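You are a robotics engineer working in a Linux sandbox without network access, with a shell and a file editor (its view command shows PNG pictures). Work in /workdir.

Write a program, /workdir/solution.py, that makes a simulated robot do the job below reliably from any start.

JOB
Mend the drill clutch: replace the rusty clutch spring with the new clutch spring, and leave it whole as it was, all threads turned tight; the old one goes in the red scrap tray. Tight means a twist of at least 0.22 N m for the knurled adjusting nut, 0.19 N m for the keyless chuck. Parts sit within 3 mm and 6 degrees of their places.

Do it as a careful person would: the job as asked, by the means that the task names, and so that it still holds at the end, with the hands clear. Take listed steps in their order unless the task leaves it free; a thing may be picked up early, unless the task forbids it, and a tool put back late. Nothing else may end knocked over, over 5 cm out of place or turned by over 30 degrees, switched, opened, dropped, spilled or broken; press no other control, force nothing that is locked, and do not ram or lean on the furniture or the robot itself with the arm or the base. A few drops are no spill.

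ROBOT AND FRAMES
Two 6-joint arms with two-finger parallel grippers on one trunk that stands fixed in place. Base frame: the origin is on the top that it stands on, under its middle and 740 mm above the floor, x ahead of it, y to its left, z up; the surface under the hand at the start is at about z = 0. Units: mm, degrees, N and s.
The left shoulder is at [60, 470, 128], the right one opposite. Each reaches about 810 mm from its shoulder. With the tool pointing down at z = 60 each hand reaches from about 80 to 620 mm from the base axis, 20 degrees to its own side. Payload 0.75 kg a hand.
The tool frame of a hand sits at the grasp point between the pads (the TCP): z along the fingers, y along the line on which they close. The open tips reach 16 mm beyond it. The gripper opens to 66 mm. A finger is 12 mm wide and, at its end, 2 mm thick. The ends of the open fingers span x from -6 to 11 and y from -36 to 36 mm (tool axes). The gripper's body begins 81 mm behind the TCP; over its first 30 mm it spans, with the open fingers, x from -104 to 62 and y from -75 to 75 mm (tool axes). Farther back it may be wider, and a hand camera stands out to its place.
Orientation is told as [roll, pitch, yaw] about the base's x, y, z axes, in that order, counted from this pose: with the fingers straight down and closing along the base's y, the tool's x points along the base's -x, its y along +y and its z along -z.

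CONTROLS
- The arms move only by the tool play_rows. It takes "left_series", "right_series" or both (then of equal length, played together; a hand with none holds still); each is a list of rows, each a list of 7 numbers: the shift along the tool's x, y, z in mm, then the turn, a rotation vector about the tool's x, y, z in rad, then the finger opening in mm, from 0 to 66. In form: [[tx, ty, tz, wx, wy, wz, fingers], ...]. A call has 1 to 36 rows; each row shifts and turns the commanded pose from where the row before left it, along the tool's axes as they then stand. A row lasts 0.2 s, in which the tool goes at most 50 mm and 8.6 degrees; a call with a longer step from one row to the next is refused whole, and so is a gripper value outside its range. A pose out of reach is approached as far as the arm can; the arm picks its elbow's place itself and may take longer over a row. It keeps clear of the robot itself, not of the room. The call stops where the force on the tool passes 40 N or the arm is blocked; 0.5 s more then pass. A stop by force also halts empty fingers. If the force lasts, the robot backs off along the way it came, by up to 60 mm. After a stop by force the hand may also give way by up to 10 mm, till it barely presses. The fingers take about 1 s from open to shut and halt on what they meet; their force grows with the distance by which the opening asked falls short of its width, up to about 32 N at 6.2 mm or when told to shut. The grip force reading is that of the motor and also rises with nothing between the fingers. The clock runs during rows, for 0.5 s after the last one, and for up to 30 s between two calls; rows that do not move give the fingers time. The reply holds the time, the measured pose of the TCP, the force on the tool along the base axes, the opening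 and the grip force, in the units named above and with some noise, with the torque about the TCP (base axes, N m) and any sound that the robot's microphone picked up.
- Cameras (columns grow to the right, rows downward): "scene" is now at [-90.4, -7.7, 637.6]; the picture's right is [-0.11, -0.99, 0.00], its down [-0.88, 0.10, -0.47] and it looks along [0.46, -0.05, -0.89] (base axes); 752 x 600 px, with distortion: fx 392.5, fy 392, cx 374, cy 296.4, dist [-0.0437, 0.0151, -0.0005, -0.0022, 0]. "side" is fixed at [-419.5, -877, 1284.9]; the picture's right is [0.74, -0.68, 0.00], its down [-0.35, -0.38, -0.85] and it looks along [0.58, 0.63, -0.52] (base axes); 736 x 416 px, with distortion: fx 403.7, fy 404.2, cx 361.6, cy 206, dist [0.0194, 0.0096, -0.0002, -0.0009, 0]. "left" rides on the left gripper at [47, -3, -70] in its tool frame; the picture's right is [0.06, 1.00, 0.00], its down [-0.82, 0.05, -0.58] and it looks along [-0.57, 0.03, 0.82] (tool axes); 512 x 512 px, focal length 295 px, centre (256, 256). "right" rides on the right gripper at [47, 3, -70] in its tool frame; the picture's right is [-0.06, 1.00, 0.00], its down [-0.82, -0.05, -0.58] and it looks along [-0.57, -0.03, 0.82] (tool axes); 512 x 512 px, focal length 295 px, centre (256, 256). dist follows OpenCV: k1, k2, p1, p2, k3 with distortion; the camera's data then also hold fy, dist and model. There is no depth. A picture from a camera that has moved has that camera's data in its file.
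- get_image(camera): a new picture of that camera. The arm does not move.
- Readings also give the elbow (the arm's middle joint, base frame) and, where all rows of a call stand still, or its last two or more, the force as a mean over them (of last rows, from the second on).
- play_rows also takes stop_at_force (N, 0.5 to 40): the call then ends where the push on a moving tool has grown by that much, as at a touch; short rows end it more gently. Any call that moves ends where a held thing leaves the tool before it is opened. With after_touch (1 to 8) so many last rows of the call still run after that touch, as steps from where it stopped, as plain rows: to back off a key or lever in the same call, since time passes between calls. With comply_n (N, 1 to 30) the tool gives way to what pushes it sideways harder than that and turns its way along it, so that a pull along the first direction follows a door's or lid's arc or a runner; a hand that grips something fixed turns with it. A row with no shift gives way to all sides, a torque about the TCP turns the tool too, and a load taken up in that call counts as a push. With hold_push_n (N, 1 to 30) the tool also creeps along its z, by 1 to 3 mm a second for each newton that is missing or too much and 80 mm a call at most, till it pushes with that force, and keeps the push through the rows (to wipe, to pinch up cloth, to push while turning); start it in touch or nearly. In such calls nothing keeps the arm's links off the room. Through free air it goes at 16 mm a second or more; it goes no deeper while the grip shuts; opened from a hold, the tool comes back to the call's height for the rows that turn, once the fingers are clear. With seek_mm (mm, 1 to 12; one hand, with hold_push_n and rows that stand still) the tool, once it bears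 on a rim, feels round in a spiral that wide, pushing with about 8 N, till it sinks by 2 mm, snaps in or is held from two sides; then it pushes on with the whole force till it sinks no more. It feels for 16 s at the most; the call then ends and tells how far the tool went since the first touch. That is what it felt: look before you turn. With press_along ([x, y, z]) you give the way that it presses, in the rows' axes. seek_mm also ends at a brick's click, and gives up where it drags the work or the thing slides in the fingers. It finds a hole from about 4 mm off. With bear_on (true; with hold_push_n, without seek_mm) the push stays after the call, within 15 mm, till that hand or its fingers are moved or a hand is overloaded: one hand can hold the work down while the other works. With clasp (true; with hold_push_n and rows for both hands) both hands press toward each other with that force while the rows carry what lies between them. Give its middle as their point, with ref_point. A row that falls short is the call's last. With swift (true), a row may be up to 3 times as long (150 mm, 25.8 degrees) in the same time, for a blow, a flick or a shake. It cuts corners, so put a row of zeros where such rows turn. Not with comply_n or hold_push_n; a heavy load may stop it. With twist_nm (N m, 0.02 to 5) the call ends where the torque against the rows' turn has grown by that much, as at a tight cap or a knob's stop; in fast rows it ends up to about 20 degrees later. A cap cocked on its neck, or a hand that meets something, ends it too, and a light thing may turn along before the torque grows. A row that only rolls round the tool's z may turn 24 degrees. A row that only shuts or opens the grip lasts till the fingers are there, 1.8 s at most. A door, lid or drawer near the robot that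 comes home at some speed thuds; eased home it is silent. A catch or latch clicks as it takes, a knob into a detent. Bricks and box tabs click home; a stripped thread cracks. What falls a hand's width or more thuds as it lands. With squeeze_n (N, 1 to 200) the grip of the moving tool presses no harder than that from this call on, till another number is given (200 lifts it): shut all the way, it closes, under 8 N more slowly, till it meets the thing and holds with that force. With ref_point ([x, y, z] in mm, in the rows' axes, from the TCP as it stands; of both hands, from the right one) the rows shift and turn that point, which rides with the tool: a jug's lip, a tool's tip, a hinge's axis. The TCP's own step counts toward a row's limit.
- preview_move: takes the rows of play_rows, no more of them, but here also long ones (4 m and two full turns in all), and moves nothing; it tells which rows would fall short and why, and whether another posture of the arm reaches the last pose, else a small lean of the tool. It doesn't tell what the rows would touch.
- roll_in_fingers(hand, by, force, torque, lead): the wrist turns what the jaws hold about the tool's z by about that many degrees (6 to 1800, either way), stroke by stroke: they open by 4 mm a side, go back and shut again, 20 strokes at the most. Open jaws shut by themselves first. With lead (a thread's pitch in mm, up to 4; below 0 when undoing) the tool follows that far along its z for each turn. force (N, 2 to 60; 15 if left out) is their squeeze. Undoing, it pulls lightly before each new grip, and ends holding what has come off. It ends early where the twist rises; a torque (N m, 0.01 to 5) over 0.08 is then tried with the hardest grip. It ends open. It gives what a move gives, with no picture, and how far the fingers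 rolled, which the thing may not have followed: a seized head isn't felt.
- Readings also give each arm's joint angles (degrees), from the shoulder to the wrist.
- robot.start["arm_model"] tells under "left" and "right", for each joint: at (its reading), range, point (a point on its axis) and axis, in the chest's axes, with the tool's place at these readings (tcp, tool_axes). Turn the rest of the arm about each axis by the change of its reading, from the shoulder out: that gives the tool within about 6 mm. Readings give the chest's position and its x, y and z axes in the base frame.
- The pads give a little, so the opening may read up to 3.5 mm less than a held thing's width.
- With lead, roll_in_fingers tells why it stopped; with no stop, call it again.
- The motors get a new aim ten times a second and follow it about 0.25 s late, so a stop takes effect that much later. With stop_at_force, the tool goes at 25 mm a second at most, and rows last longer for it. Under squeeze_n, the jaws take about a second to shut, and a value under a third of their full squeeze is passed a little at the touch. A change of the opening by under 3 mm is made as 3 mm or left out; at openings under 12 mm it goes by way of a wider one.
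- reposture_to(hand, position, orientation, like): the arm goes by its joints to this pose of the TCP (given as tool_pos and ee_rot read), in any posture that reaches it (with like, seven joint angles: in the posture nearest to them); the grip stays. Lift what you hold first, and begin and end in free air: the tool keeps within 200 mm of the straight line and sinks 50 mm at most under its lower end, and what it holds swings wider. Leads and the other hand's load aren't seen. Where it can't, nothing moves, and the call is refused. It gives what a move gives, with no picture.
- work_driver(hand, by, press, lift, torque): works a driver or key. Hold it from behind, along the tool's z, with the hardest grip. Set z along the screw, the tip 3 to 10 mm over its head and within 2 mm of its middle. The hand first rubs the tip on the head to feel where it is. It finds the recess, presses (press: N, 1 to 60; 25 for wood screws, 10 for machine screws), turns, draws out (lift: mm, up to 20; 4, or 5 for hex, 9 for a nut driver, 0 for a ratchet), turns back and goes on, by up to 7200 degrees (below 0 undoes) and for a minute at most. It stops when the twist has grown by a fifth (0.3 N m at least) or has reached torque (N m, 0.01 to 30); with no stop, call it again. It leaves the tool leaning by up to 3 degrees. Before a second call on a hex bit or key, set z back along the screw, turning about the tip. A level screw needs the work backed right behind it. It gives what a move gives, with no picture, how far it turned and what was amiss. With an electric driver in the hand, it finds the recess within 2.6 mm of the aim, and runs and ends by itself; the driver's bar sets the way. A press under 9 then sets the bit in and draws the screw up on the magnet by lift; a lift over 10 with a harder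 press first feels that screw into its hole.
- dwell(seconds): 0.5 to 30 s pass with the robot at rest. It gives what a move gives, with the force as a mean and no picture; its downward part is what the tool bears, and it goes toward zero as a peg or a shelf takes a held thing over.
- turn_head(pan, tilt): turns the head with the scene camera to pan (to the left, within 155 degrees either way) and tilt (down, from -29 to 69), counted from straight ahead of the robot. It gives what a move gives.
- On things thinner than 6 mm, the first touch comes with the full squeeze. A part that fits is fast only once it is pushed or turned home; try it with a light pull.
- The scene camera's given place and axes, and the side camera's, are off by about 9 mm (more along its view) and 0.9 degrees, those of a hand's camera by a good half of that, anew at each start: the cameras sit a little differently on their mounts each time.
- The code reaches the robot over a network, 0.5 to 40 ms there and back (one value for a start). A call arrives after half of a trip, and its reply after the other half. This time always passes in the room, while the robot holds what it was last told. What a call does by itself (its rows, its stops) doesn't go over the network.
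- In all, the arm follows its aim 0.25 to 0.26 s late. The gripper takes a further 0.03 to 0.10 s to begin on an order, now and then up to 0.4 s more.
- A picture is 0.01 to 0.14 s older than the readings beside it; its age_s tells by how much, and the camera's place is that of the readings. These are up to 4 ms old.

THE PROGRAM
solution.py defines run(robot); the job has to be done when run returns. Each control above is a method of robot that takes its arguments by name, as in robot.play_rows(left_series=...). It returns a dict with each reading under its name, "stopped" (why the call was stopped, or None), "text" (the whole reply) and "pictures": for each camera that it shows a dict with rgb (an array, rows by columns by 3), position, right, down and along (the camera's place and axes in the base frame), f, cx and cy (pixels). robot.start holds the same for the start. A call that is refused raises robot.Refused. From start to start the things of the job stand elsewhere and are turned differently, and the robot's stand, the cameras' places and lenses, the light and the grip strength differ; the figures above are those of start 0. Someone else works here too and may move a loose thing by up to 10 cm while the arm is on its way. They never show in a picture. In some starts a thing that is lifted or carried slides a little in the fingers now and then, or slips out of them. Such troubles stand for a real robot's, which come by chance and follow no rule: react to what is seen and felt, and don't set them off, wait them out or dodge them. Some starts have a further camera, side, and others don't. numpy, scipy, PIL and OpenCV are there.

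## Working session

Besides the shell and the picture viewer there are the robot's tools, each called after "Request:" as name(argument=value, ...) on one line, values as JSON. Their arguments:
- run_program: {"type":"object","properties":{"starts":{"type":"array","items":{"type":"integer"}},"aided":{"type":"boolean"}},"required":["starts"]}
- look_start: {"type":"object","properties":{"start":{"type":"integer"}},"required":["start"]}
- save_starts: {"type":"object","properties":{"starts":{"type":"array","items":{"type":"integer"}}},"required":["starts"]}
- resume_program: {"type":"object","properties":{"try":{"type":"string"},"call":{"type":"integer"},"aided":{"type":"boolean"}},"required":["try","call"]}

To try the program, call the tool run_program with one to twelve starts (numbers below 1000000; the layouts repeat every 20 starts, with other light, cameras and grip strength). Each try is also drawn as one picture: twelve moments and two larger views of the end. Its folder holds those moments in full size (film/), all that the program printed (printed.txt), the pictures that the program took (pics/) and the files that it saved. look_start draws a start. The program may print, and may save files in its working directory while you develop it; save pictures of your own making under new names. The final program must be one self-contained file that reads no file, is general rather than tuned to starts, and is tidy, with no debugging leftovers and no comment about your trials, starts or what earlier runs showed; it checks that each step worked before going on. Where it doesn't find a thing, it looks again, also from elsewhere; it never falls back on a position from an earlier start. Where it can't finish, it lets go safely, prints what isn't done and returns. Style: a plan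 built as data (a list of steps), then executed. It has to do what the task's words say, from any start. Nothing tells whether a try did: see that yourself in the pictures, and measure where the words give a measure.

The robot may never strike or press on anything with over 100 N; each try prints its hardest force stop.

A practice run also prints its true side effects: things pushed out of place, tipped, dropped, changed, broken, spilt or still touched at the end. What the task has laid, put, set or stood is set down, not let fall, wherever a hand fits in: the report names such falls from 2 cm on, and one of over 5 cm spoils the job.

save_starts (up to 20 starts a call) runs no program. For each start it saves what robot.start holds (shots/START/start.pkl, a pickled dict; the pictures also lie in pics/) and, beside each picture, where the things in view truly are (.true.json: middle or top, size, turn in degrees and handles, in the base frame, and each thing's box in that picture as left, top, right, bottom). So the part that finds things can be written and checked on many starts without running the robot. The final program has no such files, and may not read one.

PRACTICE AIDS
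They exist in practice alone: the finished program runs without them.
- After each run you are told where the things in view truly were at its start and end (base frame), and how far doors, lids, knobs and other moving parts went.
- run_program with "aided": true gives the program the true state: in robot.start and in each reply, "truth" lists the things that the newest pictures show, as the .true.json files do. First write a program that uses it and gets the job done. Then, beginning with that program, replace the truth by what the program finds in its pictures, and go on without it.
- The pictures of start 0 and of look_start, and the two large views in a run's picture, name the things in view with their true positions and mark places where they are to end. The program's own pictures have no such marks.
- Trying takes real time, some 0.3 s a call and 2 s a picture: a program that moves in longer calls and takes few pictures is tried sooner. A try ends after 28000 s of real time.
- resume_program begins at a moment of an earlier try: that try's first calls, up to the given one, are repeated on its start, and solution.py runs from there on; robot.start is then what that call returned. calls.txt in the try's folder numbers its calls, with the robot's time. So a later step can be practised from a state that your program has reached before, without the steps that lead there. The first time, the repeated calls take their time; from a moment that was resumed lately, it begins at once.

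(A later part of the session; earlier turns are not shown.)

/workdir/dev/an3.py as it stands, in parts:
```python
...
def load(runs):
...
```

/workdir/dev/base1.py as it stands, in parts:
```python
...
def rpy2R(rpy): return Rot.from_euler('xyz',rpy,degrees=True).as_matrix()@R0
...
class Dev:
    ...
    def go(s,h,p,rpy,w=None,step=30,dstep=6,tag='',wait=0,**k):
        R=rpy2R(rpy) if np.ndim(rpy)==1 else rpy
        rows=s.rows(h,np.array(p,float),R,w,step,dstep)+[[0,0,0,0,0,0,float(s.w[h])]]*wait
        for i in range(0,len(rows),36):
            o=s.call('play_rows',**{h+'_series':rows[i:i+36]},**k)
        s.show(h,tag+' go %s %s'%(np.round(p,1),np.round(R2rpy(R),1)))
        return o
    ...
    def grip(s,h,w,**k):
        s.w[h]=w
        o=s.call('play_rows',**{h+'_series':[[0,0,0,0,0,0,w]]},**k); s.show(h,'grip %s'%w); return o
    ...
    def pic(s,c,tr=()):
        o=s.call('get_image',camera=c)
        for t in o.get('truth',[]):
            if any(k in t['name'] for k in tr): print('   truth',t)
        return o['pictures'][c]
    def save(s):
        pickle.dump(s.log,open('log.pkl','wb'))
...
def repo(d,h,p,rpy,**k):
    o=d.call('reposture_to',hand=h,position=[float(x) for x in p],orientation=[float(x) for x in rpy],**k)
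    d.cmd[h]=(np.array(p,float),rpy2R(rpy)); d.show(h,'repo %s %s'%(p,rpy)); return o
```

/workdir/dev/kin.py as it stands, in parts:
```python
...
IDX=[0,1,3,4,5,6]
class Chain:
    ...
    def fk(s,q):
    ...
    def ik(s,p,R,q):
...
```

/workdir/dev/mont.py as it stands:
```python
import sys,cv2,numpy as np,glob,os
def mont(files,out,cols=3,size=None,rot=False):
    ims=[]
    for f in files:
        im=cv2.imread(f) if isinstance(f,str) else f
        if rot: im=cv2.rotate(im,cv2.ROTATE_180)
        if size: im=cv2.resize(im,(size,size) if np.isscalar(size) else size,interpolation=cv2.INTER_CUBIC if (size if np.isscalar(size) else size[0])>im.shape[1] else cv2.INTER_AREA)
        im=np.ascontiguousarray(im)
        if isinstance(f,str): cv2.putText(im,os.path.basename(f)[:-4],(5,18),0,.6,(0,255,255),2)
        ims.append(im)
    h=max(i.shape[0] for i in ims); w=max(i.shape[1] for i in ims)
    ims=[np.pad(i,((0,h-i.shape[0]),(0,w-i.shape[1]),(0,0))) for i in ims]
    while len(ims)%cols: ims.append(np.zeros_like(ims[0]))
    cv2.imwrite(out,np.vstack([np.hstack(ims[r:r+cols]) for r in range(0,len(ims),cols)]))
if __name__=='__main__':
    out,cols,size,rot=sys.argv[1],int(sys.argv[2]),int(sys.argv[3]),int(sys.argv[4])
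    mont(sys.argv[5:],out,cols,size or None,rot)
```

View /workdir/pics/a.png

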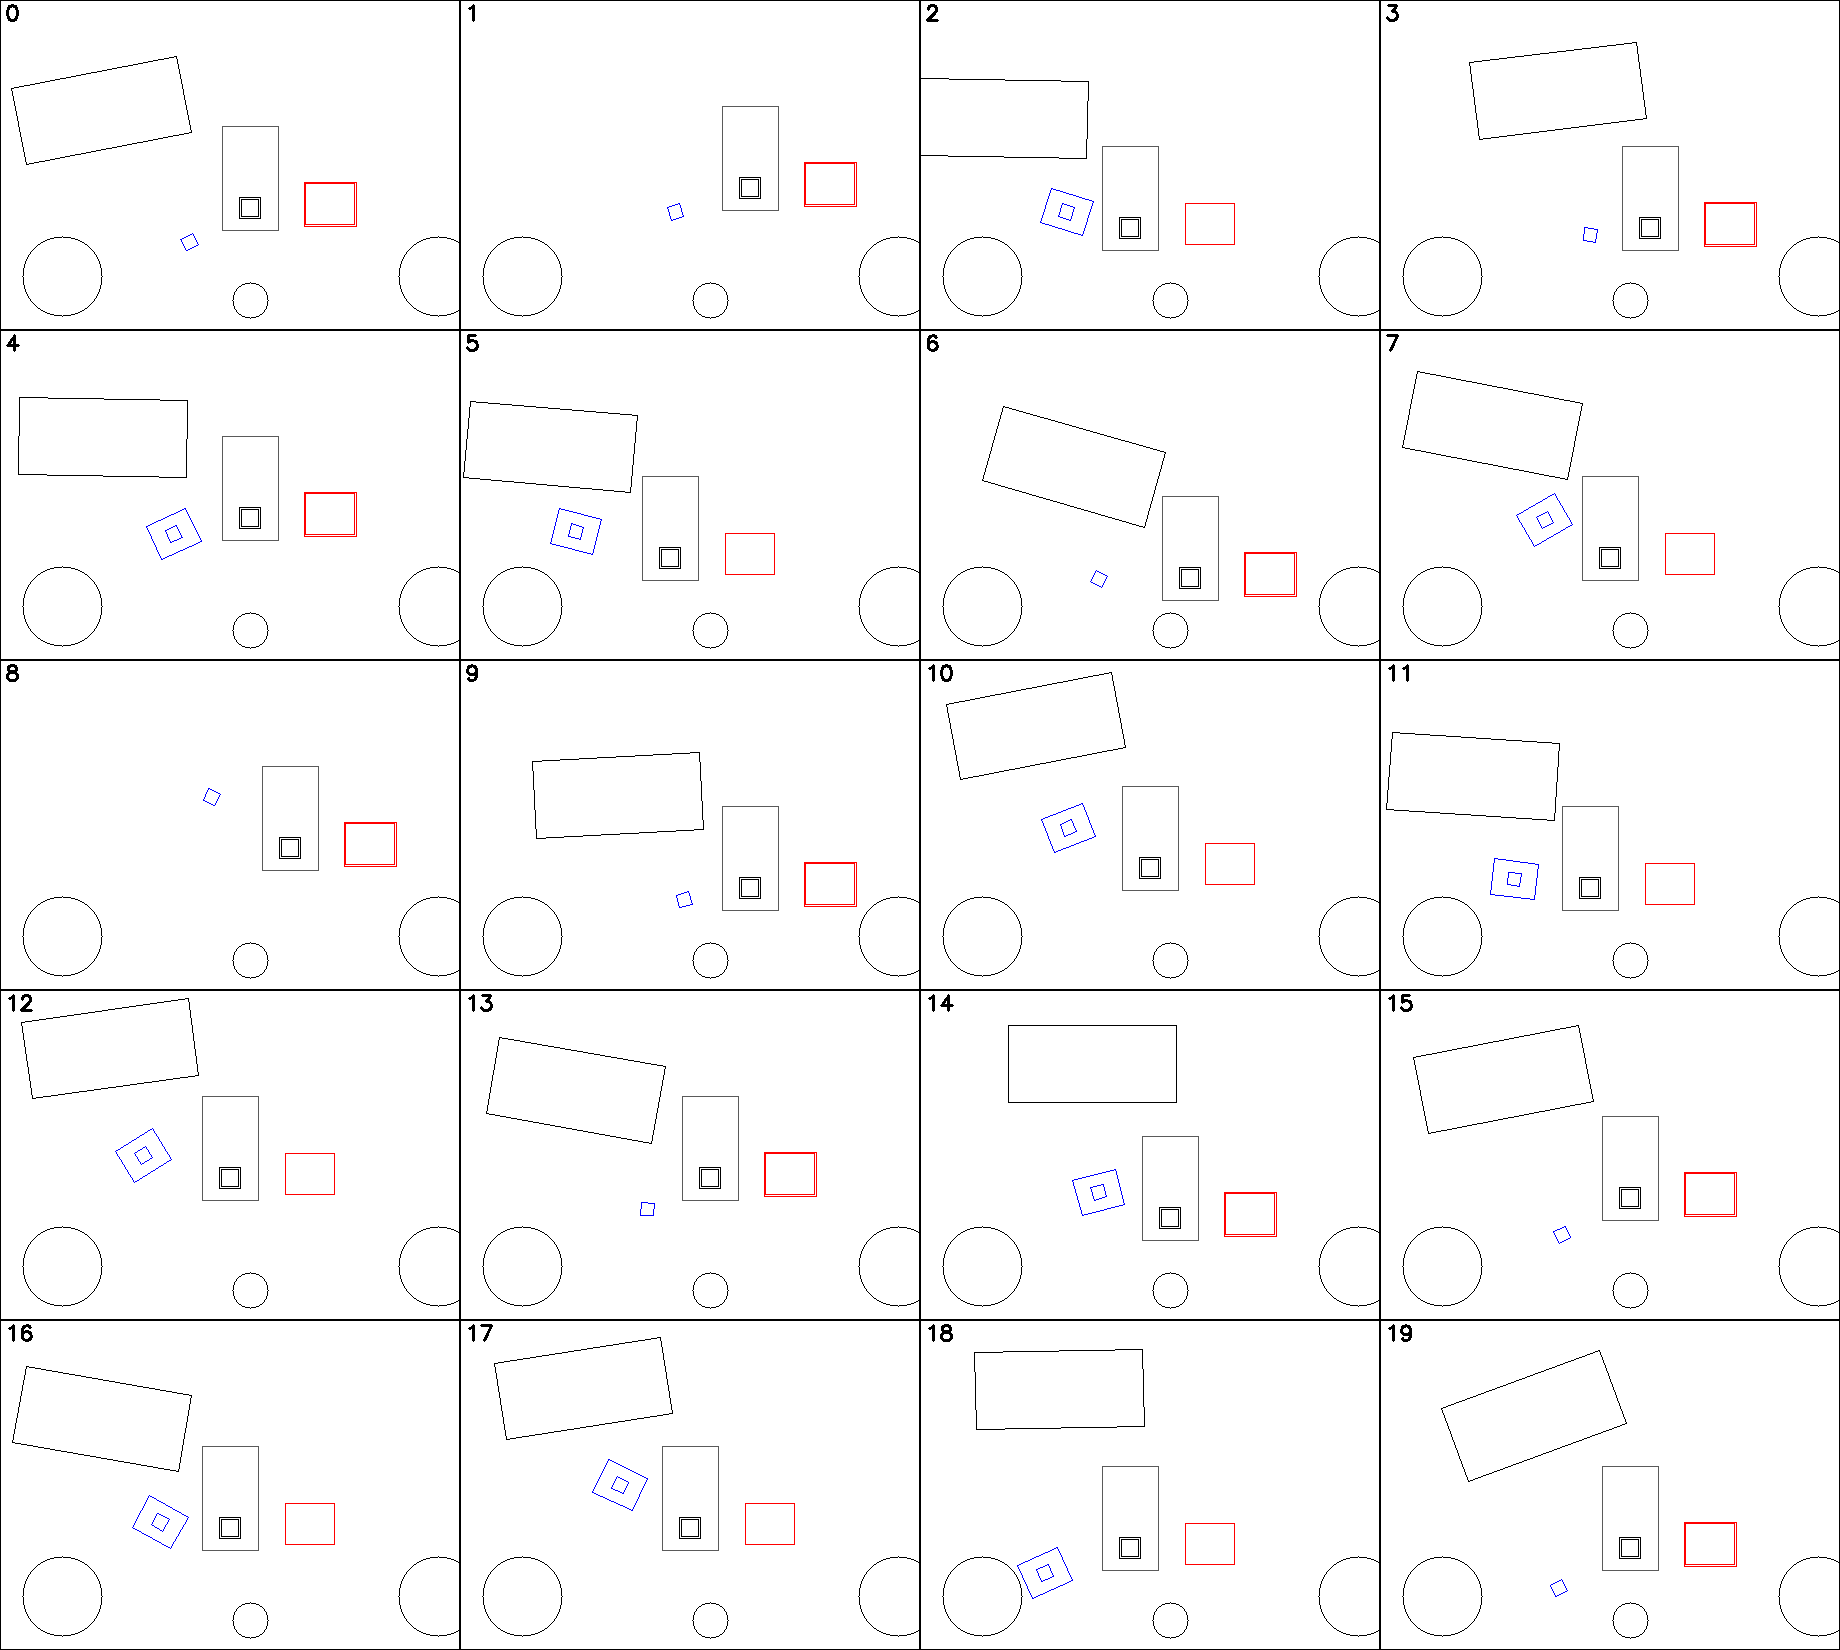

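```bash
cd /workdir; python3 -c "
import pickle;s=pickle.load(open('shots/3/start.pkl','rb'));print(s['arm_model']['left']['range'], s.keys())"
cat dev/base1.py > solution.py; sed -n '6,$p' dev/kin.py >> solution.py; cat >> solution.py <<'EOF'
def run(robot):
    d=Dev(robot)
    T={t['name']:t for t in robot.start['truth']}
    if 'keyless chuck' in T: D=np.array(T['keyless chuck']['centre'][:2])
    elif 'clutch collar' in T: D=np.array(T['clutch collar']['centre'][:2])
    else: D=np.array(T['red scrap tray']['top'][:2])+[-10,200]
    print('D',D)
    rng=np.random.default_rng(1)
    for h,sg in(('left',1),('right',-1)):
        S=np.array([60,470*sg]); u=(D-S); r=np.linalg.norm(u); u=u/r; v=np.array([-u[1],u[0]])*sg
        ch=Chain(robot.start,h)
        def at(b,l,z,pitch,dyaw,pic=True,**k):
            b=min(b,r-200)
            P=D-b*u+l*v
            a=np.degrees(np.arctan2(*(P-S)[::-1]))
            R=Rot.from_euler('z',a,degrees=True).as_matrix()@rpy2R([0,pitch,0])@Rot.from_euler('z',-dyaw,degrees=True).as_matrix()
            d.go(h,[*P,z],R,wait=1,step=35,dstep=8,**k)
            if pic: d.pic(h)
        P=S+250*u
        repo(d,h,[*P,300],[0,0,np.degrees(np.arctan2(u[1],u[0]))]); d.pic(h)
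        for w in(50,40,30,15,66):
            d.grip(h,w); d.pic(h)
        far=max(0,r-500)
        tilt=-5-(r-380)*0.12
        for a in [(200,0,250,0,0),(150,0,230,0,45),(150,0,230,0,-45),(100,0,230,-25,0),(100+far,0,200,0,0),(100+far,0,200,0,55),(100+far,0,200,0,-55),
                  (100,0,280,tilt,0),(0,0,285,tilt,0),(0,0,285,tilt,80),(0,0,285,tilt,160),(0,0,285,tilt,-80),(0,0,285,tilt,-160),(100,0,280,tilt,0),
                  (190,-50,200,0,0),(190,-50,90,0,25*sg),(190,40,90,0,-20*sg),(240,0,70,0,0),(170,0,110,-30,0),(170,0,150,12,0),(110+far,0,200,0,0)]:
            at(*a)
        q=ch.ik(*d.cmd[h],np.array(d.last[h+'_joint angles'])[IDX]); q0=q.copy()
        for i in range(30):
            q=q0+np.clip(.6*(q-q0)+rng.normal(size=6)*[.35,.9,.6,.7,.6,.5],-2.5,2.5)
            p,R,_=ch.fk(q); d.go(h,p,R,wait=i%2*2)
        at(200,0,260,0,0,pic=False)
        repo(d,h,[300,470*sg,325],[0,0,0])
    d.save()
EOF
```

```text
[[-175.0, 175.0], [-104.0, 70.0], [0.0, 0.0], [2.0, 178.0], [-175.0, 175.0], [-105.0, 126.0], [-175.0, 175.0]] dict_keys(['stopped', 'text', 'clock', 'left_tool_pos', 'left_ee_rot', 'left_force', 'left_torque', 'left_width', 'left_grip_force', 'left_joint angles', 'left_elbow', 'right_tool_pos', 'right_ee_rot', 'right_force', 'right_torque', 'right_width', 'right_grip_force', 'right_joint angles', 'right_elbow', 'chest position', 'chest axes', 'head pan, tilt', 'pictures', 'arm_model'])
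```

Request:
run_program(starts=[1,2,6,7,13,19], aided=true)

```text
start 1: the program ran to its end; ended at 159 s after 172 calls; force stops 0; side effects: none; picture: runs/019_start1/film.png
truly, at the start (base frame, mm): clutch spring middle [220.0, 87.0, 12.0], turned -72.0 degrees; clutch collar middle [280.0, -100.0, 154.0], turned -90.0 degrees; keyless chuck middle [280.0, -100.0, 206.0], turned -90.0 degrees; red scrap tray top [290.0, -300.0, 4.0], turned -90.0 degrees; scrap tray middle [290.0, -300.0, 13.0], turned -90.0 degrees
truly, at the end (base frame, mm): clutch spring middle [220.0, 87.0, 12.0], turned -72.0 degrees; clutch collar middle [280.0, -100.0, 154.0], turned -90.0 degrees; keyless chuck middle [280.0, -100.0, 206.0], turned -90.0 degrees; red scrap tray top [290.0, -300.0, 4.0], turned -90.0 degrees; scrap tray middle [290.0, -300.0, 13.0], turned -90.0 degrees
 -193.5  206.1] [ 0.3 -0.4 59.1] t 146.5 r p [151.4, -88.0, 275.3] r [0.1, 9.7, -129.9] F [1.5, 4.5, 1.9] T [-0.29, -0.01, -0.07] w 66.0 0.0 q [79.0, 1.3, 0.0, 80.0, -4.8, 90.1, -151.5] None []
162  go [ 220.2 -191.4  202.7] [ 0.9 -0.2 58.9] t 147.6 r p [154.3, -87.8, 271.9] r [0.0, 9.8, -129.9] F [1.7, 11.3, 6.1] T [-0.28, -0.02, -0.05] w 66.0 0.1 q [78.5, 1.3, 0.0, 80.6, -4.7, 89.5, -152.0] None []
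163  go [ 224.4 -191.   206.9] [ 0.4 -1.9 58.8] t 148.3 r p [150.6, -91.8, 274.6] r [-0.2, 8.4, -129.9] F [-1.5, -6.2, -6.5] T [0.2, -0.14, 0.0] w 66.0 0.0 q [78.5, 1.3, 0.0, 80.0, -3.8, 91.2, -152.0] None []
164  go [ 230.2 -191.7  197.3] [-0.2 -0.5 58.7] t 149.4 r p [146.1, -86.0, 266.0] r [-0.8, 9.4, -130.1] F [2.2, 12.0, 6.0] T [-0.28, 0.16, 0.02] w 66.0 0.1 q [79.3, 1.1, 0.0, 82.0, -3.9, 88.2, -150.8] None []
165  go [ 229.5 -191.5  206.7] [-0.2 -2.1 58.4] t 150.2 r p [144.7, -90.9, 275.3] r [-1.1, 8.2, -130.5] F [-1.4, -6.1, -6.1] T [0.22, -0.17, -0.01] w 66.0 0.0 q [79.0, 1.1, 0.0, 80.0, -3.1, 91.2, -150.9] None []
166  go [ 226.8 -195.3  202.4] [-1.1 -0.6 59.3] t 151.3 r p [148.1, -85.1, 275.1] r [-1.8, 9.8, -129.5] F [1.6, 7.2, 5.4] T [-0.29, -0.07, -0.04] w 66.0 0.0 q [78.6, 1.1, 0.0, 80.2, -3.0, 89.1, -152.3] None []
167  go [ 229.2 -185.9  200.4] [-0.5 -0.9 59.1] t 152.0 r p [146.9, -92.1, 267.3] r [-1.3, 8.7, -129.7] F [2.0, 10.3, 5.1] T [-0.28, 0.18, 0.01] w 66.0 0.0 q [78.6, 0.3, 0.0, 82.6, -3.1, 88.7, -152.0] None []
168  go [ 227.4 -191.   202.2] [ 0.1 -0.8 59.1] t 153.1 r p [149.0, -92.2, 272.0] r [-0.8, 9.4, -129.8] F [-0.3, -3.9, -1.7] T [-0.12, 0.11, 0.01] w 66.0 0.0 q [78.7, 0.2, 0.0, 81.9, -3.8, 89.2, -151.8] None []
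169  go [ 230.  -195.7  196.9] [-1.1  0.8 58.9] t 153.8 r p [149.4, -84.3, 270.0] r [-1.9, 11.2, -130.2] F [0.8, 5.9, 5.4] T [-0.28, -0.06, -0.02] w 66.0 0.1 q [78.8, 0.2, 0.0, 82.5, -3.7, 86.5, -151.4] None []
170  go [ 226.4 -198.8  197.3] [-1.4  1.  59.6] t 154.9 r p [149.4, -83.8, 269.9] r [-2.1, 11.1, -129.1] F [-2.9, -8.6, -5.5] T [-0.01, -0.11, -0.03] w 66.0 0.1 q [78.6, 0.3, 0.0, 82.4, -3.3, 86.4, -152.6] None []
171  go [ 177.8 -271.9  260. ] [ 0.   0.  59.3] t 156.5 r p [202.1, -27.9, 347.5] r [-1.2, 10.5, -129.6] F [-4.5, -15.0, -11.7] T [0.25, -0.04, 0.01] w 66.0 0.0 q [73.5, 25.1, 0.0, 30.6, -3.3, 114.1, -158.6] None []
172 repo [300, -470, 325] [0, 0, 0] t 159.2 r p [302.1, -469.9, 322.0] r [-0.2, 1.1, 0.5] F [7.5, 0.8, 7.8] T [-0.07, 0.29, -0.03] w 66.0 0.0 q [0.2, -18.8, 0.0, 91.2, -0.2, 108.7, -0.4] None []

start 2: the program ran to its end; ended at 159 s after 172 calls; force stops 0; side effects: none; picture: runs/019_start2/film.png
truly, at the start (base frame, mm): clutch spring middle [220.0, 258.0, 12.0], turned -108.0 degrees; clutch collar middle [180.0, 100.0, 154.0], turned -90.0 degrees; keyless chuck middle [180.0, 100.0, 206.0], turned -90.0 degrees; red scrap tray top [190.0, -100.0, 4.0], turned -90.0 degrees; leaflet middle [454.0, 416.0, 133.0], turned -91.0 degrees; spares tray middle [220.0, 258.0, 6.0], turned -108.0 degrees
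truly, at the end (base frame, mm): clutch spring middle [220.0, 258.0, 12.0], turned -108.0 degrees; clutch collar middle [180.0, 100.0, 154.0], turned -90.0 degrees; keyless chuck middle [180.0, 100.0, 206.0], turned -90.0 degrees; red scrap tray top [190.0, -100.0, 4.0], turned -90.0 degrees; leaflet middle [454.0, 416.0, 133.0], turned -91.0 degrees; spares tray middle [220.0, 258.0, 6.0], turned -108.0 degrees
7.2 206.2] [ 0.3 -0.4 78. ] t 146.5 r p [105.7, 104.0, 272.6] r [-14.2, 56.9, -129.9] F [0.0, -9.2, -2.3] T [-0.17, -0.14, -0.14] w 66.0 0.0 q [92.8, 11.9, 0.0, 84.0, -39.6, 35.5, -122.6] None []
162  go [135.6 -86.6 202.7] [ 0.9 -0.2 77.8] t 147.6 r p [112.2, 104.5, 272.3] r [-14.3, 57.0, -130.5] F [0.1, -7.1, -1.6] T [-0.19, 0.03, -0.12] w 66.0 0.1 q [92.2, 12.1, 0.0, 83.9, -39.7, 35.3, -122.5] None []
163  go [139.8 -84.9 207.8] [ 0.5 -1.9 77.7] t 148.3 r p [107.8, 102.7, 268.4] r [-14.2, 55.3, -129.9] F [0.3, -5.5, -4.0] T [0.23, -0.05, 0.19] w 66.0 0.1 q [92.3, 12.1, 0.0, 83.7, -37.0, 36.2, -124.6] None []
164  go [146.3 -83.9 196.3] [-0.2 -0.5 77.5] t 149.4 r p [107.3, 112.0, 266.2] r [-15.6, 56.5, -131.2] F [1.0, -8.5, -1.7] T [-0.21, 0.08, -0.13] w 66.0 0.1 q [92.4, 13.5, 0.0, 82.8, -39.1, 34.8, -122.3] None []
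165  go [145.3 -83.9 207.2] [-0.2 -2.1 77.2] t 150.2 r p [104.4, 109.2, 262.7] r [-15.3, 54.9, -130.5] F [-0.4, 13.1, 1.1] T [0.18, -0.05, 0.13] w 66.0 0.0 q [92.4, 13.4, 0.0, 82.9, -36.3, 35.6, -124.5] None []
166  go [143.3 -88.1 202.7] [-1.1 -0.6 78.1] t 151.3 r p [105.3, 111.7, 266.5] r [-16.1, 56.0, -130.4] F [-1.6, 10.2, 2.3] T [-0.2, 0.03, -0.17] w 66.0 0.0 q [92.1, 13.3, 0.0, 83.0, -36.6, 34.0, -124.8] None []
167  go [142.3 -78.7 198.9] [-0.5 -0.9 77.9] t 152.0 r p [106.8, 110.4, 259.5] r [-15.0, 56.1, -129.6] F [-0.2, 7.9, 2.7] T [-0.17, 0.05, -0.13] w 66.0 0.0 q [92.1, 13.2, 0.0, 84.4, -38.2, 33.3, -123.5] None []
168  go [142.9 -84.1 201.8] [ 0.1 -0.8 77.9] t 153.1 r p [107.4, 108.4, 260.8] r [-14.2, 55.8, -129.9] F [1.9, -3.3, -3.3] T [0.19, 0.09, 0.16] w 66.0 0.1 q [92.4, 13.2, 0.0, 83.8, -38.6, 34.9, -122.9] None []
169  go [147.  -87.7 195.7] [-1.1  0.8 77.7] t 153.8 r p [105.6, 114.1, 269.3] r [-17.2, 57.9, -131.7] F [0.7, -8.5, -0.9] T [-0.18, 0.06, -0.14] w 66.0 0.0 q [92.4, 13.2, 0.0, 83.6, -40.5, 32.7, -121.1] None []
170  go [144.1 -91.4 197. ] [-1.4  1.  78.4] t 154.9 r p [106.9, 115.0, 271.6] r [-16.1, 58.1, -129.9] F [-0.6, -5.1, -2.0] T [-0.19, -0.14, -0.13] w 66.0 0.1 q [92.0, 13.2, 0.0, 83.2, -39.3, 32.4, -123.4] None []
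171  go [138.8 -95.7 260. ] [ 0.   0.  78.1] t 156.0 r p [95.1, 69.6, 301.8] r [-14.5, 57.5, -129.7] F [-0.5, 11.2, 1.5] T [0.15, 0.03, 0.15] w 66.0 0.1 q [94.6, 4.7, 0.0, 88.4, -39.2, 38.1, -123.3] None []
172 repo [300, -470, 325] [0, 0, 0] t 158.6 r p [303.1, -470.2, 320.3] r [0.0, 0.9, 0.4] F [5.4, -0.2, 1.9] T [-0.07, -0.24, 0.0] w 66.0 0.0 q [0.0, -18.8, 0.0, 91.5, 0.0, 108.1, -0.5] None []

start 6: the program ran to its end; ended at 165 s after 172 calls; force stops 0; side effects: none; picture: runs/019_start6/film.png
truly, at the start (base frame, mm): clutch spring middle [128.0, 177.0, 12.0], turned -117.0 degrees; clutch collar middle [130.0, -50.0, 154.0], turned -90.0 degrees; keyless chuck middle [130.0, -50.0, 206.0], turned -90.0 degrees; red scrap tray top [140.0, -250.0, 4.0], turned -90.0 degrees; leaflet middle [408.0, 240.0, 133.0], turned -106.0 degrees; scrap tray middle [140.0, -250.0, 13.0], turned -90.0 degrees
truly, at the end (base frame, mm): clutch spring middle [128.0, 177.0, 12.0], turned -117.0 degrees; clutch collar middle [130.0, -50.0, 154.0], turned -90.0 degrees; keyless chuck middle [130.0, -50.0, 206.0], turned -90.0 degrees; red scrap tray top [140.0, -250.0, 4.0], turned -90.0 degrees; leaflet middle [408.0, 240.0, 133.0], turned -106.0 degrees; scrap tray middle [140.0, -250.0, 13.0], turned -90.0 degrees
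-156.9  206.1] [ 0.3 -0.4 80.4] t 151.7 r p [31.2, -104.1, 276.0] r [-2.2, 8.8, -121.6] F [-0.5, -1.3, -0.7] T [-0.14, -0.1, -0.03] w 65.5 0.0 q [96.5, -3.5, 0.0, 85.5, -3.7, 89.7, -142.4] None []
162  go [ 107.5 -156.9  202.7] [ 0.9 -0.2 80.2] t 152.8 r p [33.5, -103.7, 271.3] r [-1.9, 8.8, -121.5] F [-1.6, 8.0, 5.4] T [-0.26, 0.05, 0.01] w 65.5 0.1 q [96.2, -3.5, 0.0, 86.4, -3.9, 89.0, -142.7] None []
163  go [ 111.2 -154.9  206.8] [ 0.4 -1.9 80.1] t 153.6 r p [30.5, -107.3, 276.3] r [-2.5, 7.6, -121.5] F [-0.4, -6.4, -6.1] T [0.27, -0.02, -0.04] w 65.5 0.1 q [96.1, -3.5, 0.0, 85.3, -2.6, 90.7, -142.8] None []
164  go [ 116.9 -153.5  197.4] [-0.2 -0.5 80. ] t 154.7 r p [25.7, -102.0, 267.5] r [-3.3, 8.6, -122.0] F [-1.1, 7.0, 4.4] T [-0.27, 0.11, 0.01] w 65.5 0.0 q [96.8, -3.6, 0.0, 87.2, -2.8, 87.6, -141.6] None []
165  go [ 116.1 -153.6  206.6] [-0.2 -2.1 79.7] t 155.5 r p [25.5, -106.1, 276.8] r [-3.5, 7.4, -122.1] F [1.4, -6.7, -6.4] T [0.23, -0.08, 0.03] w 65.5 0.1 q [96.5, -3.6, 0.0, 85.3, -1.9, 90.2, -141.9] None []
166  go [ 115.  -158.1  202.4] [-1.1 -0.6 80.5] t 156.6 r p [27.8, -100.4, 274.8] r [-4.2, 8.8, -121.7] F [-0.6, 2.1, 1.5] T [-0.02, 0.07, -0.02] w 65.5 0.0 q [96.1, -3.6, 0.0, 85.8, -2.1, 88.2, -142.7] None []
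167  go [ 113.8 -148.5  200.5] [-0.5 -0.9 80.4] t 157.4 r p [26.4, -108.6, 267.9] r [-3.3, 8.3, -121.5] F [-0.4, 9.7, 4.6] T [-0.27, 0.06, -0.02] w 65.5 0.0 q [96.7, -4.6, 0.0, 88.3, -2.5, 87.8, -142.2] None []
168  go [ 113.9 -153.9  202.2] [ 0.1 -0.8 80.3] t 158.5 r p [27.1, -106.3, 272.7] r [-3.2, 8.6, -121.5] F [-0.1, -7.8, -5.4] T [0.2, 0.07, 0.01] w 65.5 0.0 q [96.7, -4.2, 0.0, 86.8, -2.8, 88.7, -142.2] None []
169  go [ 118.1 -157.3  196.9] [-1.1  0.8 80.1] t 159.4 r p [26.0, -99.8, 272.5] r [-4.2, 10.1, -121.7] F [0.5, 1.8, 4.0] T [-0.3, 0.02, 0.03] w 65.5 0.0 q [96.8, -4.2, 0.0, 87.1, -3.0, 86.5, -142.0] None []
170  go [ 115.9 -161.5  197.3] [-1.4  1.  80.9] t 160.5 r p [29.0, -98.4, 272.3] r [-4.4, 10.3, -121.2] F [0.1, -3.3, 0.0] T [-0.23, -0.13, -0.05] w 65.5 0.1 q [96.2, -4.2, 0.0, 87.2, -2.7, 86.1, -143.1] None []
171  go [  97.1 -247.3  260. ] [ 0.   0.  80.5] t 162.1 r p [76.7, -36.2, 345.6] r [-3.2, 9.5, -121.7] F [-0.4, -12.3, -10.7] T [0.27, -0.1, -0.04] w 65.5 0.1 q [88.7, 14.8, 0.0, 47.5, -2.1, 107.8, -150.7] None []
172 repo [300, -470, 325] [0, 0, 0] t 164.7 r p [302.1, -469.1, 321.3] r [-0.2, 0.8, 0.3] F [6.7, 0.4, 6.1] T [0.02, 0.09, 0.04] w 65.5 0.0 q [0.3, -19.0, 0.0, 91.6, -0.2, 108.2, -0.1] None []

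start 7: the program ran to its end; ended at 162 s after 172 calls; force stops 2, the hardest at 40 N; side effects: none; picture: runs/019_start7/film.png
truly, at the start (base frame, mm): clutch spring middle [275.0, 213.0, 12.0], turned -60.0 degrees; clutch collar middle [180.0, 50.0, 154.0], turned -90.0 degrees; keyless chuck middle [180.0, 50.0, 206.0], turned -90.0 degrees; red scrap tray top [190.0, -150.0, 4.0], turned -90.0 degrees; spares tray middle [275.0, 213.0, 6.0], turned -60.0 degrees; leaflet middle [511.0, 344.0, 133.0], turned -101.0 degrees
truly, at the end (base frame, mm): clutch spring middle [275.0, 213.0, 12.0], turned -60.0 degrees; clutch collar middle [180.0, 50.0, 154.0], turned -90.0 degrees; keyless chuck middle [180.0, 50.0, 206.0], turned -90.0 degrees; red scrap tray top [190.0, -150.0, 4.0], turned -90.0 degrees; leaflet middle [511.0, 344.0, 133.0], turned -101.0 degrees; spares tray middle [275.0, 213.0, 6.0], turned -60.0 degrees
-0.63, 0.52, 1.26] w 65.9 0.0 q [98.3, 10.3, 0.0, 89.8, -45.1, 43.1, -104.6] None ['stops so far: 2, the hardest at 40 N']
164  go [ 78.5 -79.5 166.3] [  6.   43.8 -97.8] t 151.2 r p [78.2, 72.7, 237.1] r [-19.0, 49.5, -142.6] F [0.8, -13.7, 5.8] T [-0.64, 0.54, 1.2] w 65.9 0.1 q [97.9, 10.4, 0.0, 89.8, -43.6, 42.6, -105.4] None ['stops so far: 2, the hardest at 40 N']
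165  go [ 77.5 -78.7 177.7] [  5.1  45.4 -98.6] t 152.0 r p [78.3, 73.4, 239.4] r [-18.5, 50.6, -142.1] F [0.2, -10.2, 4.6] T [-0.4, 0.76, 1.67] w 65.9 0.2 q [98.2, 10.3, 0.0, 89.9, -45.1, 42.7, -104.7] None ['stops so far: 2, the hardest at 40 N']
166  go [ 76.3 -82.3 171.6] [  7.   44.3 -96.5] t 153.1 r p [79.1, 71.8, 238.2] r [-18.4, 50.2, -142.4] F [0.7, -6.8, 3.8] T [-0.23, 0.51, 1.19] w 65.9 0.0 q [98.2, 10.2, 0.0, 90.0, -44.7, 43.0, -104.7] None ['stops so far: 2, the hardest at 40 N']
167  go [ 72.8 -74.1 170.8] [  5.8  44.4 -97.3] t 153.8 r p [76.6, 75.5, 238.1] r [-17.0, 50.2, -140.0] F [1.7, -24.3, 2.9] T [-0.71, 0.6, 1.68] w 65.9 0.1 q [98.2, 10.9, 0.0, 88.9, -43.6, 43.0, -107.2] None ['stops so far: 2, the hardest at 40 N']
168  go [ 76.9 -79.3 171.2] [  5.7  44.2 -98. ] t 154.9 r p [77.8, 74.2, 238.5] r [-17.9, 50.4, -141.3] F [-1.0, -5.4, 9.6] T [-0.87, 0.75, 1.33] w 65.9 0.1 q [98.2, 10.5, 0.0, 89.6, -44.5, 42.8, -105.7] None ['stops so far: 2, the hardest at 40 N']
169  go [ 80.3 -81.3 164.5] [  7.7  43.  -96.7] t 155.6 r p [80.2, 71.9, 234.2] r [-17.6, 49.3, -142.0] F [1.1, -13.8, 6.0] T [-0.33, 0.73, 1.39] w 65.9 0.1 q [97.9, 10.7, 0.0, 89.6, -43.4, 43.6, -105.7] None ['stops so far: 2, the hardest at 40 N']
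170  go [ 78.4 -85.1 164.3] [  8.4  42.8 -95.5] t 156.7 r p [80.9, 70.9, 233.4] r [-17.2, 49.2, -141.9] F [0.4, -2.4, 8.2] T [-0.49, 0.63, 0.72] w 65.9 0.1 q [97.9, 10.7, 0.0, 89.6, -43.5, 43.8, -105.8] None ['stops so far: 2, the hardest at 40 N']
171  go [ 135.  -144.9  260. ] [ 0.  0. 77.] t 158.6 r p [88.3, 46.8, 236.9] r [18.3, 49.8, -75.5] F [-1.4, 9.8, 2.1] T [-0.14, -0.12, 0.02] w 65.9 0.1 q [89.4, 1.7, 0.0, 101.2, -15.3, 26.0, -176.0] None ['right hand out of reach, approached as far as the arm can: row 7 (row 7: joint 6 at its end (1 is at the shoulder); short by 7.0 mm and 7.0 degrees)', 'stops so far: 2, the hardest at 40 N']
172 repo [300, -470, 325] [0, 0, 0] t 161.6 r p [301.8, -469.4, 317.4] r [-0.4, 1.5, 0.4] F [0.7, 0.8, -4.3] T [-0.04, -0.27, -0.02] w 65.9 0.0 q [0.4, -18.8, 0.0, 92.1, -0.4, 108.2, -0.2] None ['stops so far: 2, the hardest at 40 N']

start 13: the program ran to its end; ended at 158 s after 172 calls; force stops 1, the hardest at 40 N; side effects: rw chuck is still touched; picture: runs/019_start13/film.png
truly, at the start (base frame, mm): clutch spring middle [202.0, 156.0, 12.0], turned -93.0 degrees; clutch collar middle [280.0, 0.0, 154.0], turned -90.0 degrees; keyless chuck middle [280.0, 0.0, 206.0], turned -90.0 degrees; red scrap tray top [290.0, -200.0, 4.0], turned -90.0 degrees; leaflet middle [499.0, 336.0, 133.0], turned -100.0 degrees; scrap tray middle [290.0, -200.0, 13.0], turned -90.0 degrees
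truly, at the end (base frame, mm): clutch spring middle [202.0, 156.0, 12.0], turned -93.0 degrees; clutch collar middle [280.0, 0.0, 154.0], turned -90.0 degrees; keyless chuck middle [280.0, 0.0, 206.0], turned -7.0 degrees; red scrap tray top [290.0, -200.0, 4.0], turned -90.0 degrees; scrap tray middle [290.0, -200.0, 13.0], turned -90.0 degrees; spares tray middle [202.0, 156.0, 6.0], turned -93.0 degrees; leaflet middle [499.0, 336.0, 133.0], turned -100.0 degrees
 [2.1, 9.3, 2.5] T [-0.22, 0.08, -0.07] w 65.6 0.1 q [78.9, 3.6, 0.0, 101.2, -13.8, 23.4, -174.8] None []
164  go [161.3 -84.3 188.9] [   3.1   46.2 -114.2] t 149.9 r p [182.5, 42.1, 220.9] r [16.1, 50.3, -88.1] F [-2.7, -5.4, -0.3] T [0.12, 0.08, -0.03] w 65.6 0.1 q [78.8, 4.1, 0.0, 101.3, -14.9, 23.4, -174.7] None []
165  go [160.3 -84.  200.6] [   2.    47.8 -115.2] t 150.6 r p [182.0, 42.6, 221.3] r [15.6, 50.5, -88.5] F [0.4, 4.4, -1.5] T [-0.24, -0.01, -0.1] w 65.6 0.1 q [78.7, 4.1, 0.0, 101.3, -14.4, 23.2, -174.8] None []
166  go [158.5 -87.  194.3] [   4.1   46.8 -113. ] t 151.7 r p [183.7, 41.9, 220.8] r [17.5, 50.1, -86.8] F [2.6, 7.8, 1.0] T [-0.06, 0.1, -0.04] w 65.6 0.1 q [78.7, 4.0, 0.0, 101.5, -15.8, 23.2, -174.7] None []
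167  go [156.7 -78.1 193.6] [   2.9   46.8 -113.9] t 152.5 r p [178.0, 46.4, 223.9] r [16.5, 50.5, -86.9] F [-0.3, -8.5, -2.6] T [0.23, -0.1, 0.1] w 65.6 0.0 q [79.3, 4.4, 0.0, 100.5, -14.4, 23.6, -175.6] None []
168  go [159.6 -84.1 194. ] [   2.8   46.6 -114.5] t 153.6 r p [181.4, 45.6, 223.6] r [16.1, 50.5, -87.8] F [-0.1, 4.2, -0.1] T [0.22, -0.01, 0.07] w 65.6 0.0 q [78.9, 4.4, 0.0, 100.4, -14.3, 23.6, -175.4] None []
169  go [162.8 -86.4 187.1] [   4.9   45.5 -113.1] t 154.3 r p [184.8, 43.6, 222.6] r [17.9, 49.7, -86.8] F [-0.7, -1.0, 1.2] T [0.28, 0.0, 0.05] w 65.6 0.1 q [78.9, 4.4, 0.0, 100.4, -16.6, 24.3, -174.2] None []
170  go [160.1 -89.8 186.9] [   5.8   45.4 -111.8] t 155.4 r p [186.0, 39.8, 214.7] r [18.4, 48.5, -85.9] F [0.8, 7.1, 2.1] T [-0.3, -0.06, -0.09] w 65.6 0.0 q [78.6, 4.4, 0.0, 101.5, -16.2, 24.2, -175.4] None []
171  go [ 195.2 -181.1  260. ] [ 0.   0.  64.9] t 156.2 r p [186.4, 39.6, 214.2] r [19.2, 48.3, -85.2] F [1.3, 4.6, 0.1] T [0.1, 0.02, -0.02] w 65.6 0.0 q [78.6, 4.4, 0.0, 101.7, -16.8, 24.1, -175.4] None ['right hand out of reach, approached as far as the arm can: row 1 (row 1: joint 6 at its end (1 is at the shoulder); short by 5.0 mm and 7.0 degrees)']
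172 repo [300, -470, 325] [0, 0, 0] t 157.8 r p [293.6, -53.5, 229.4] r [-16.8, 37.5, -155.6] F [1.2, -11.5, 7.8] T [-0.14, 0.25, 0.11] w 64.0 0.0 q [64.3, -1.0, 0.0, 100.3, -13.2, 41.7, -139.1] stopped (right hand): the force on the tool passed its limit at 40 N (the readings are from after the stop); the commanded pose is now the measured one ['stops so far: 1, the hardest at 40 N', 'stopped (right hand): the force on the tool passed its limit at 40 N (the readings are from after the stop); the commanded pose is now the measured one']

start 19: the program ran to its end; ended at 159 s after 172 calls; force stops 0; side effects: none; picture: runs/019_start19/film.png
truly, at the start (base frame, mm): clutch spring middle [80.0, 178.0, 12.0], turned -64.0 degrees; clutch collar middle [180.0, 0.0, 154.0], turned -90.0 degrees; keyless chuck middle [180.0, 0.0, 206.0], turned -90.0 degrees; red scrap tray top [190.0, -200.0, 4.0], turned -90.0 degrees; leaflet middle [510.0, 240.0, 133.0], turned -70.0 degrees; scrap tray middle [190.0, -200.0, 13.0], turned -90.0 degrees
truly, at the end (base frame, mm): clutch spring middle [80.0, 178.0, 12.0], turned -64.0 degrees; clutch collar middle [180.0, 0.0, 154.0], turned -90.0 degrees; keyless chuck middle [180.0, 0.0, 206.0], turned -90.0 degrees; red scrap tray top [190.0, -200.0, 4.0], turned -90.0 degrees; leaflet middle [510.0, 240.0, 133.0], turned -70.0 degrees; scrap tray middle [190.0, -200.0, 13.0], turned -90.0 degrees
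e []
161  go [ 154.3 -105.3  206.2] [ 0.3 -0.4 75.6] t 146.2 r p [69.7, 5.2, 225.1] r [-1.5, 39.0, -113.2] F [-0.5, 1.0, 0.9] T [-0.24, -0.13, -0.09] w 65.6 0.1 q [95.6, 0.6, 0.0, 98.4, -22.5, 47.2, -141.4] None []
162  go [ 148.2 -104.6  202.7] [ 0.9 -0.2 75.3] t 147.3 r p [75.3, 5.6, 225.2] r [-1.5, 39.1, -113.5] F [1.0, -3.7, 0.3] T [-0.11, 0.05, -0.06] w 65.6 0.1 q [94.8, 0.6, 0.0, 98.4, -22.3, 46.9, -141.9] None []
163  go [ 152.4 -103.1  207.6] [ 0.5 -1.9 75.3] t 148.0 r p [71.9, 1.3, 222.1] r [-1.8, 37.2, -113.4] F [1.5, -4.8, -4.3] T [0.23, -0.03, 0.11] w 65.6 0.0 q [94.8, 0.7, 0.0, 98.2, -20.3, 48.5, -143.3] None []
164  go [ 158.7 -102.3  196.5] [-0.2 -0.5 75.1] t 149.1 r p [66.0, 10.2, 219.2] r [-3.3, 39.2, -114.1] F [1.3, -0.5, 2.5] T [0.0, 0.09, 0.0] w 65.6 0.1 q [95.6, 1.4, 0.0, 98.8, -21.8, 45.2, -140.9] None []
165  go [ 157.8 -102.3  207.1] [-0.2 -2.1 74.8] t 149.8 r p [64.4, 3.3, 216.1] r [-2.4, 36.6, -113.6] F [-0.2, -2.1, -4.5] T [0.25, -0.04, 0.08] w 65.6 0.0 q [95.6, 1.4, 0.0, 98.2, -19.9, 48.2, -142.5] None []
166  go [ 155.8 -106.5  202.6] [-1.1 -0.6 75.6] t 150.9 r p [67.6, 8.9, 220.7] r [-2.9, 38.3, -113.0] F [-1.2, 2.1, 1.7] T [-0.27, -0.14, -0.08] w 65.6 0.1 q [95.0, 1.4, 0.0, 98.1, -20.0, 46.2, -143.6] None []
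167  go [155.2 -96.9 199.2] [-0.5 -0.9 75.5] t 151.7 r p [69.1, 5.3, 211.1] r [-2.4, 37.8, -113.1] F [-0.6, 9.6, 1.7] T [-0.24, 0.06, -0.1] w 65.6 0.0 q [95.0, 1.3, 0.0, 99.8, -20.7, 45.5, -142.6] None []
168  go [ 155.5 -102.3  201.9] [ 0.1 -0.8 75.5] t 152.8 r p [69.8, 4.4, 214.7] r [-1.4, 37.7, -113.0] F [1.3, -3.1, -5.0] T [0.24, 0.12, 0.07] w 65.6 0.0 q [95.3, 1.3, 0.0, 99.0, -21.7, 46.9, -141.9] None []
169  go [ 159.4 -106.1  195.9] [-1.1  0.8 75.2] t 153.5 r p [67.3, 12.5, 219.8] r [-3.4, 40.1, -113.8] F [0.2, 0.2, 3.1] T [-0.27, 0.02, -0.13] w 65.6 0.1 q [95.3, 1.3, 0.0, 99.0, -22.1, 44.0, -141.1] None []
170  go [ 156.4 -109.8  197. ] [-1.4  1.  76. ] t 154.6 r p [68.5, 12.5, 219.8] r [-3.0, 40.0, -112.6] F [0.4, -5.1, -1.5] T [-0.18, -0.13, -0.08] w 65.6 0.2 q [94.9, 1.3, 0.0, 99.0, -21.2, 43.8, -143.0] None []
171  go [ 130.5 -193.8  260. ] [ 0.   0.  75.7] t 156.1 r p [84.1, 36.6, 324.7] r [-2.0, 39.4, -112.9] F [-1.1, -10.6, -6.7] T [0.29, -0.09, 0.02] w 65.6 0.1 q [92.8, 6.5, 0.0, 72.0, -15.6, 65.0, -153.2] None []
172 repo [300, -470, 325] [0, 0, 0] t 158.8 r p [304.4, -469.8, 321.1] r [0.0, 0.8, 0.5] F [7.6, -0.1, 4.7] T [-0.06, -0.32, -0.02] w 65.6 0.1 q [0.0, -18.6, 0.0, 91.2, 0.0, 108.2, -0.6] None []
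```

```bash
ls /workdir/runs
```

```text
002_start0
003_start0
004_start0
005_start0
006_start0
007_start0
008_start0
009_start0
010_start0
011_start0
012_start0
013_start0
014_start0
015_start0
016_start0
017_start0
018_start0
019_start1
019_start13
019_start19
019_start2
019_start6
019_start7
```

```bash
cd /workdir; python3 dev/mont.py pics/a.png 7 270 1 $(ls runs/019_start7/pics/*left.png | tail -28) $(ls runs/019_start1/pics/*right.png | tail -21)
```

```text
(no output)
```

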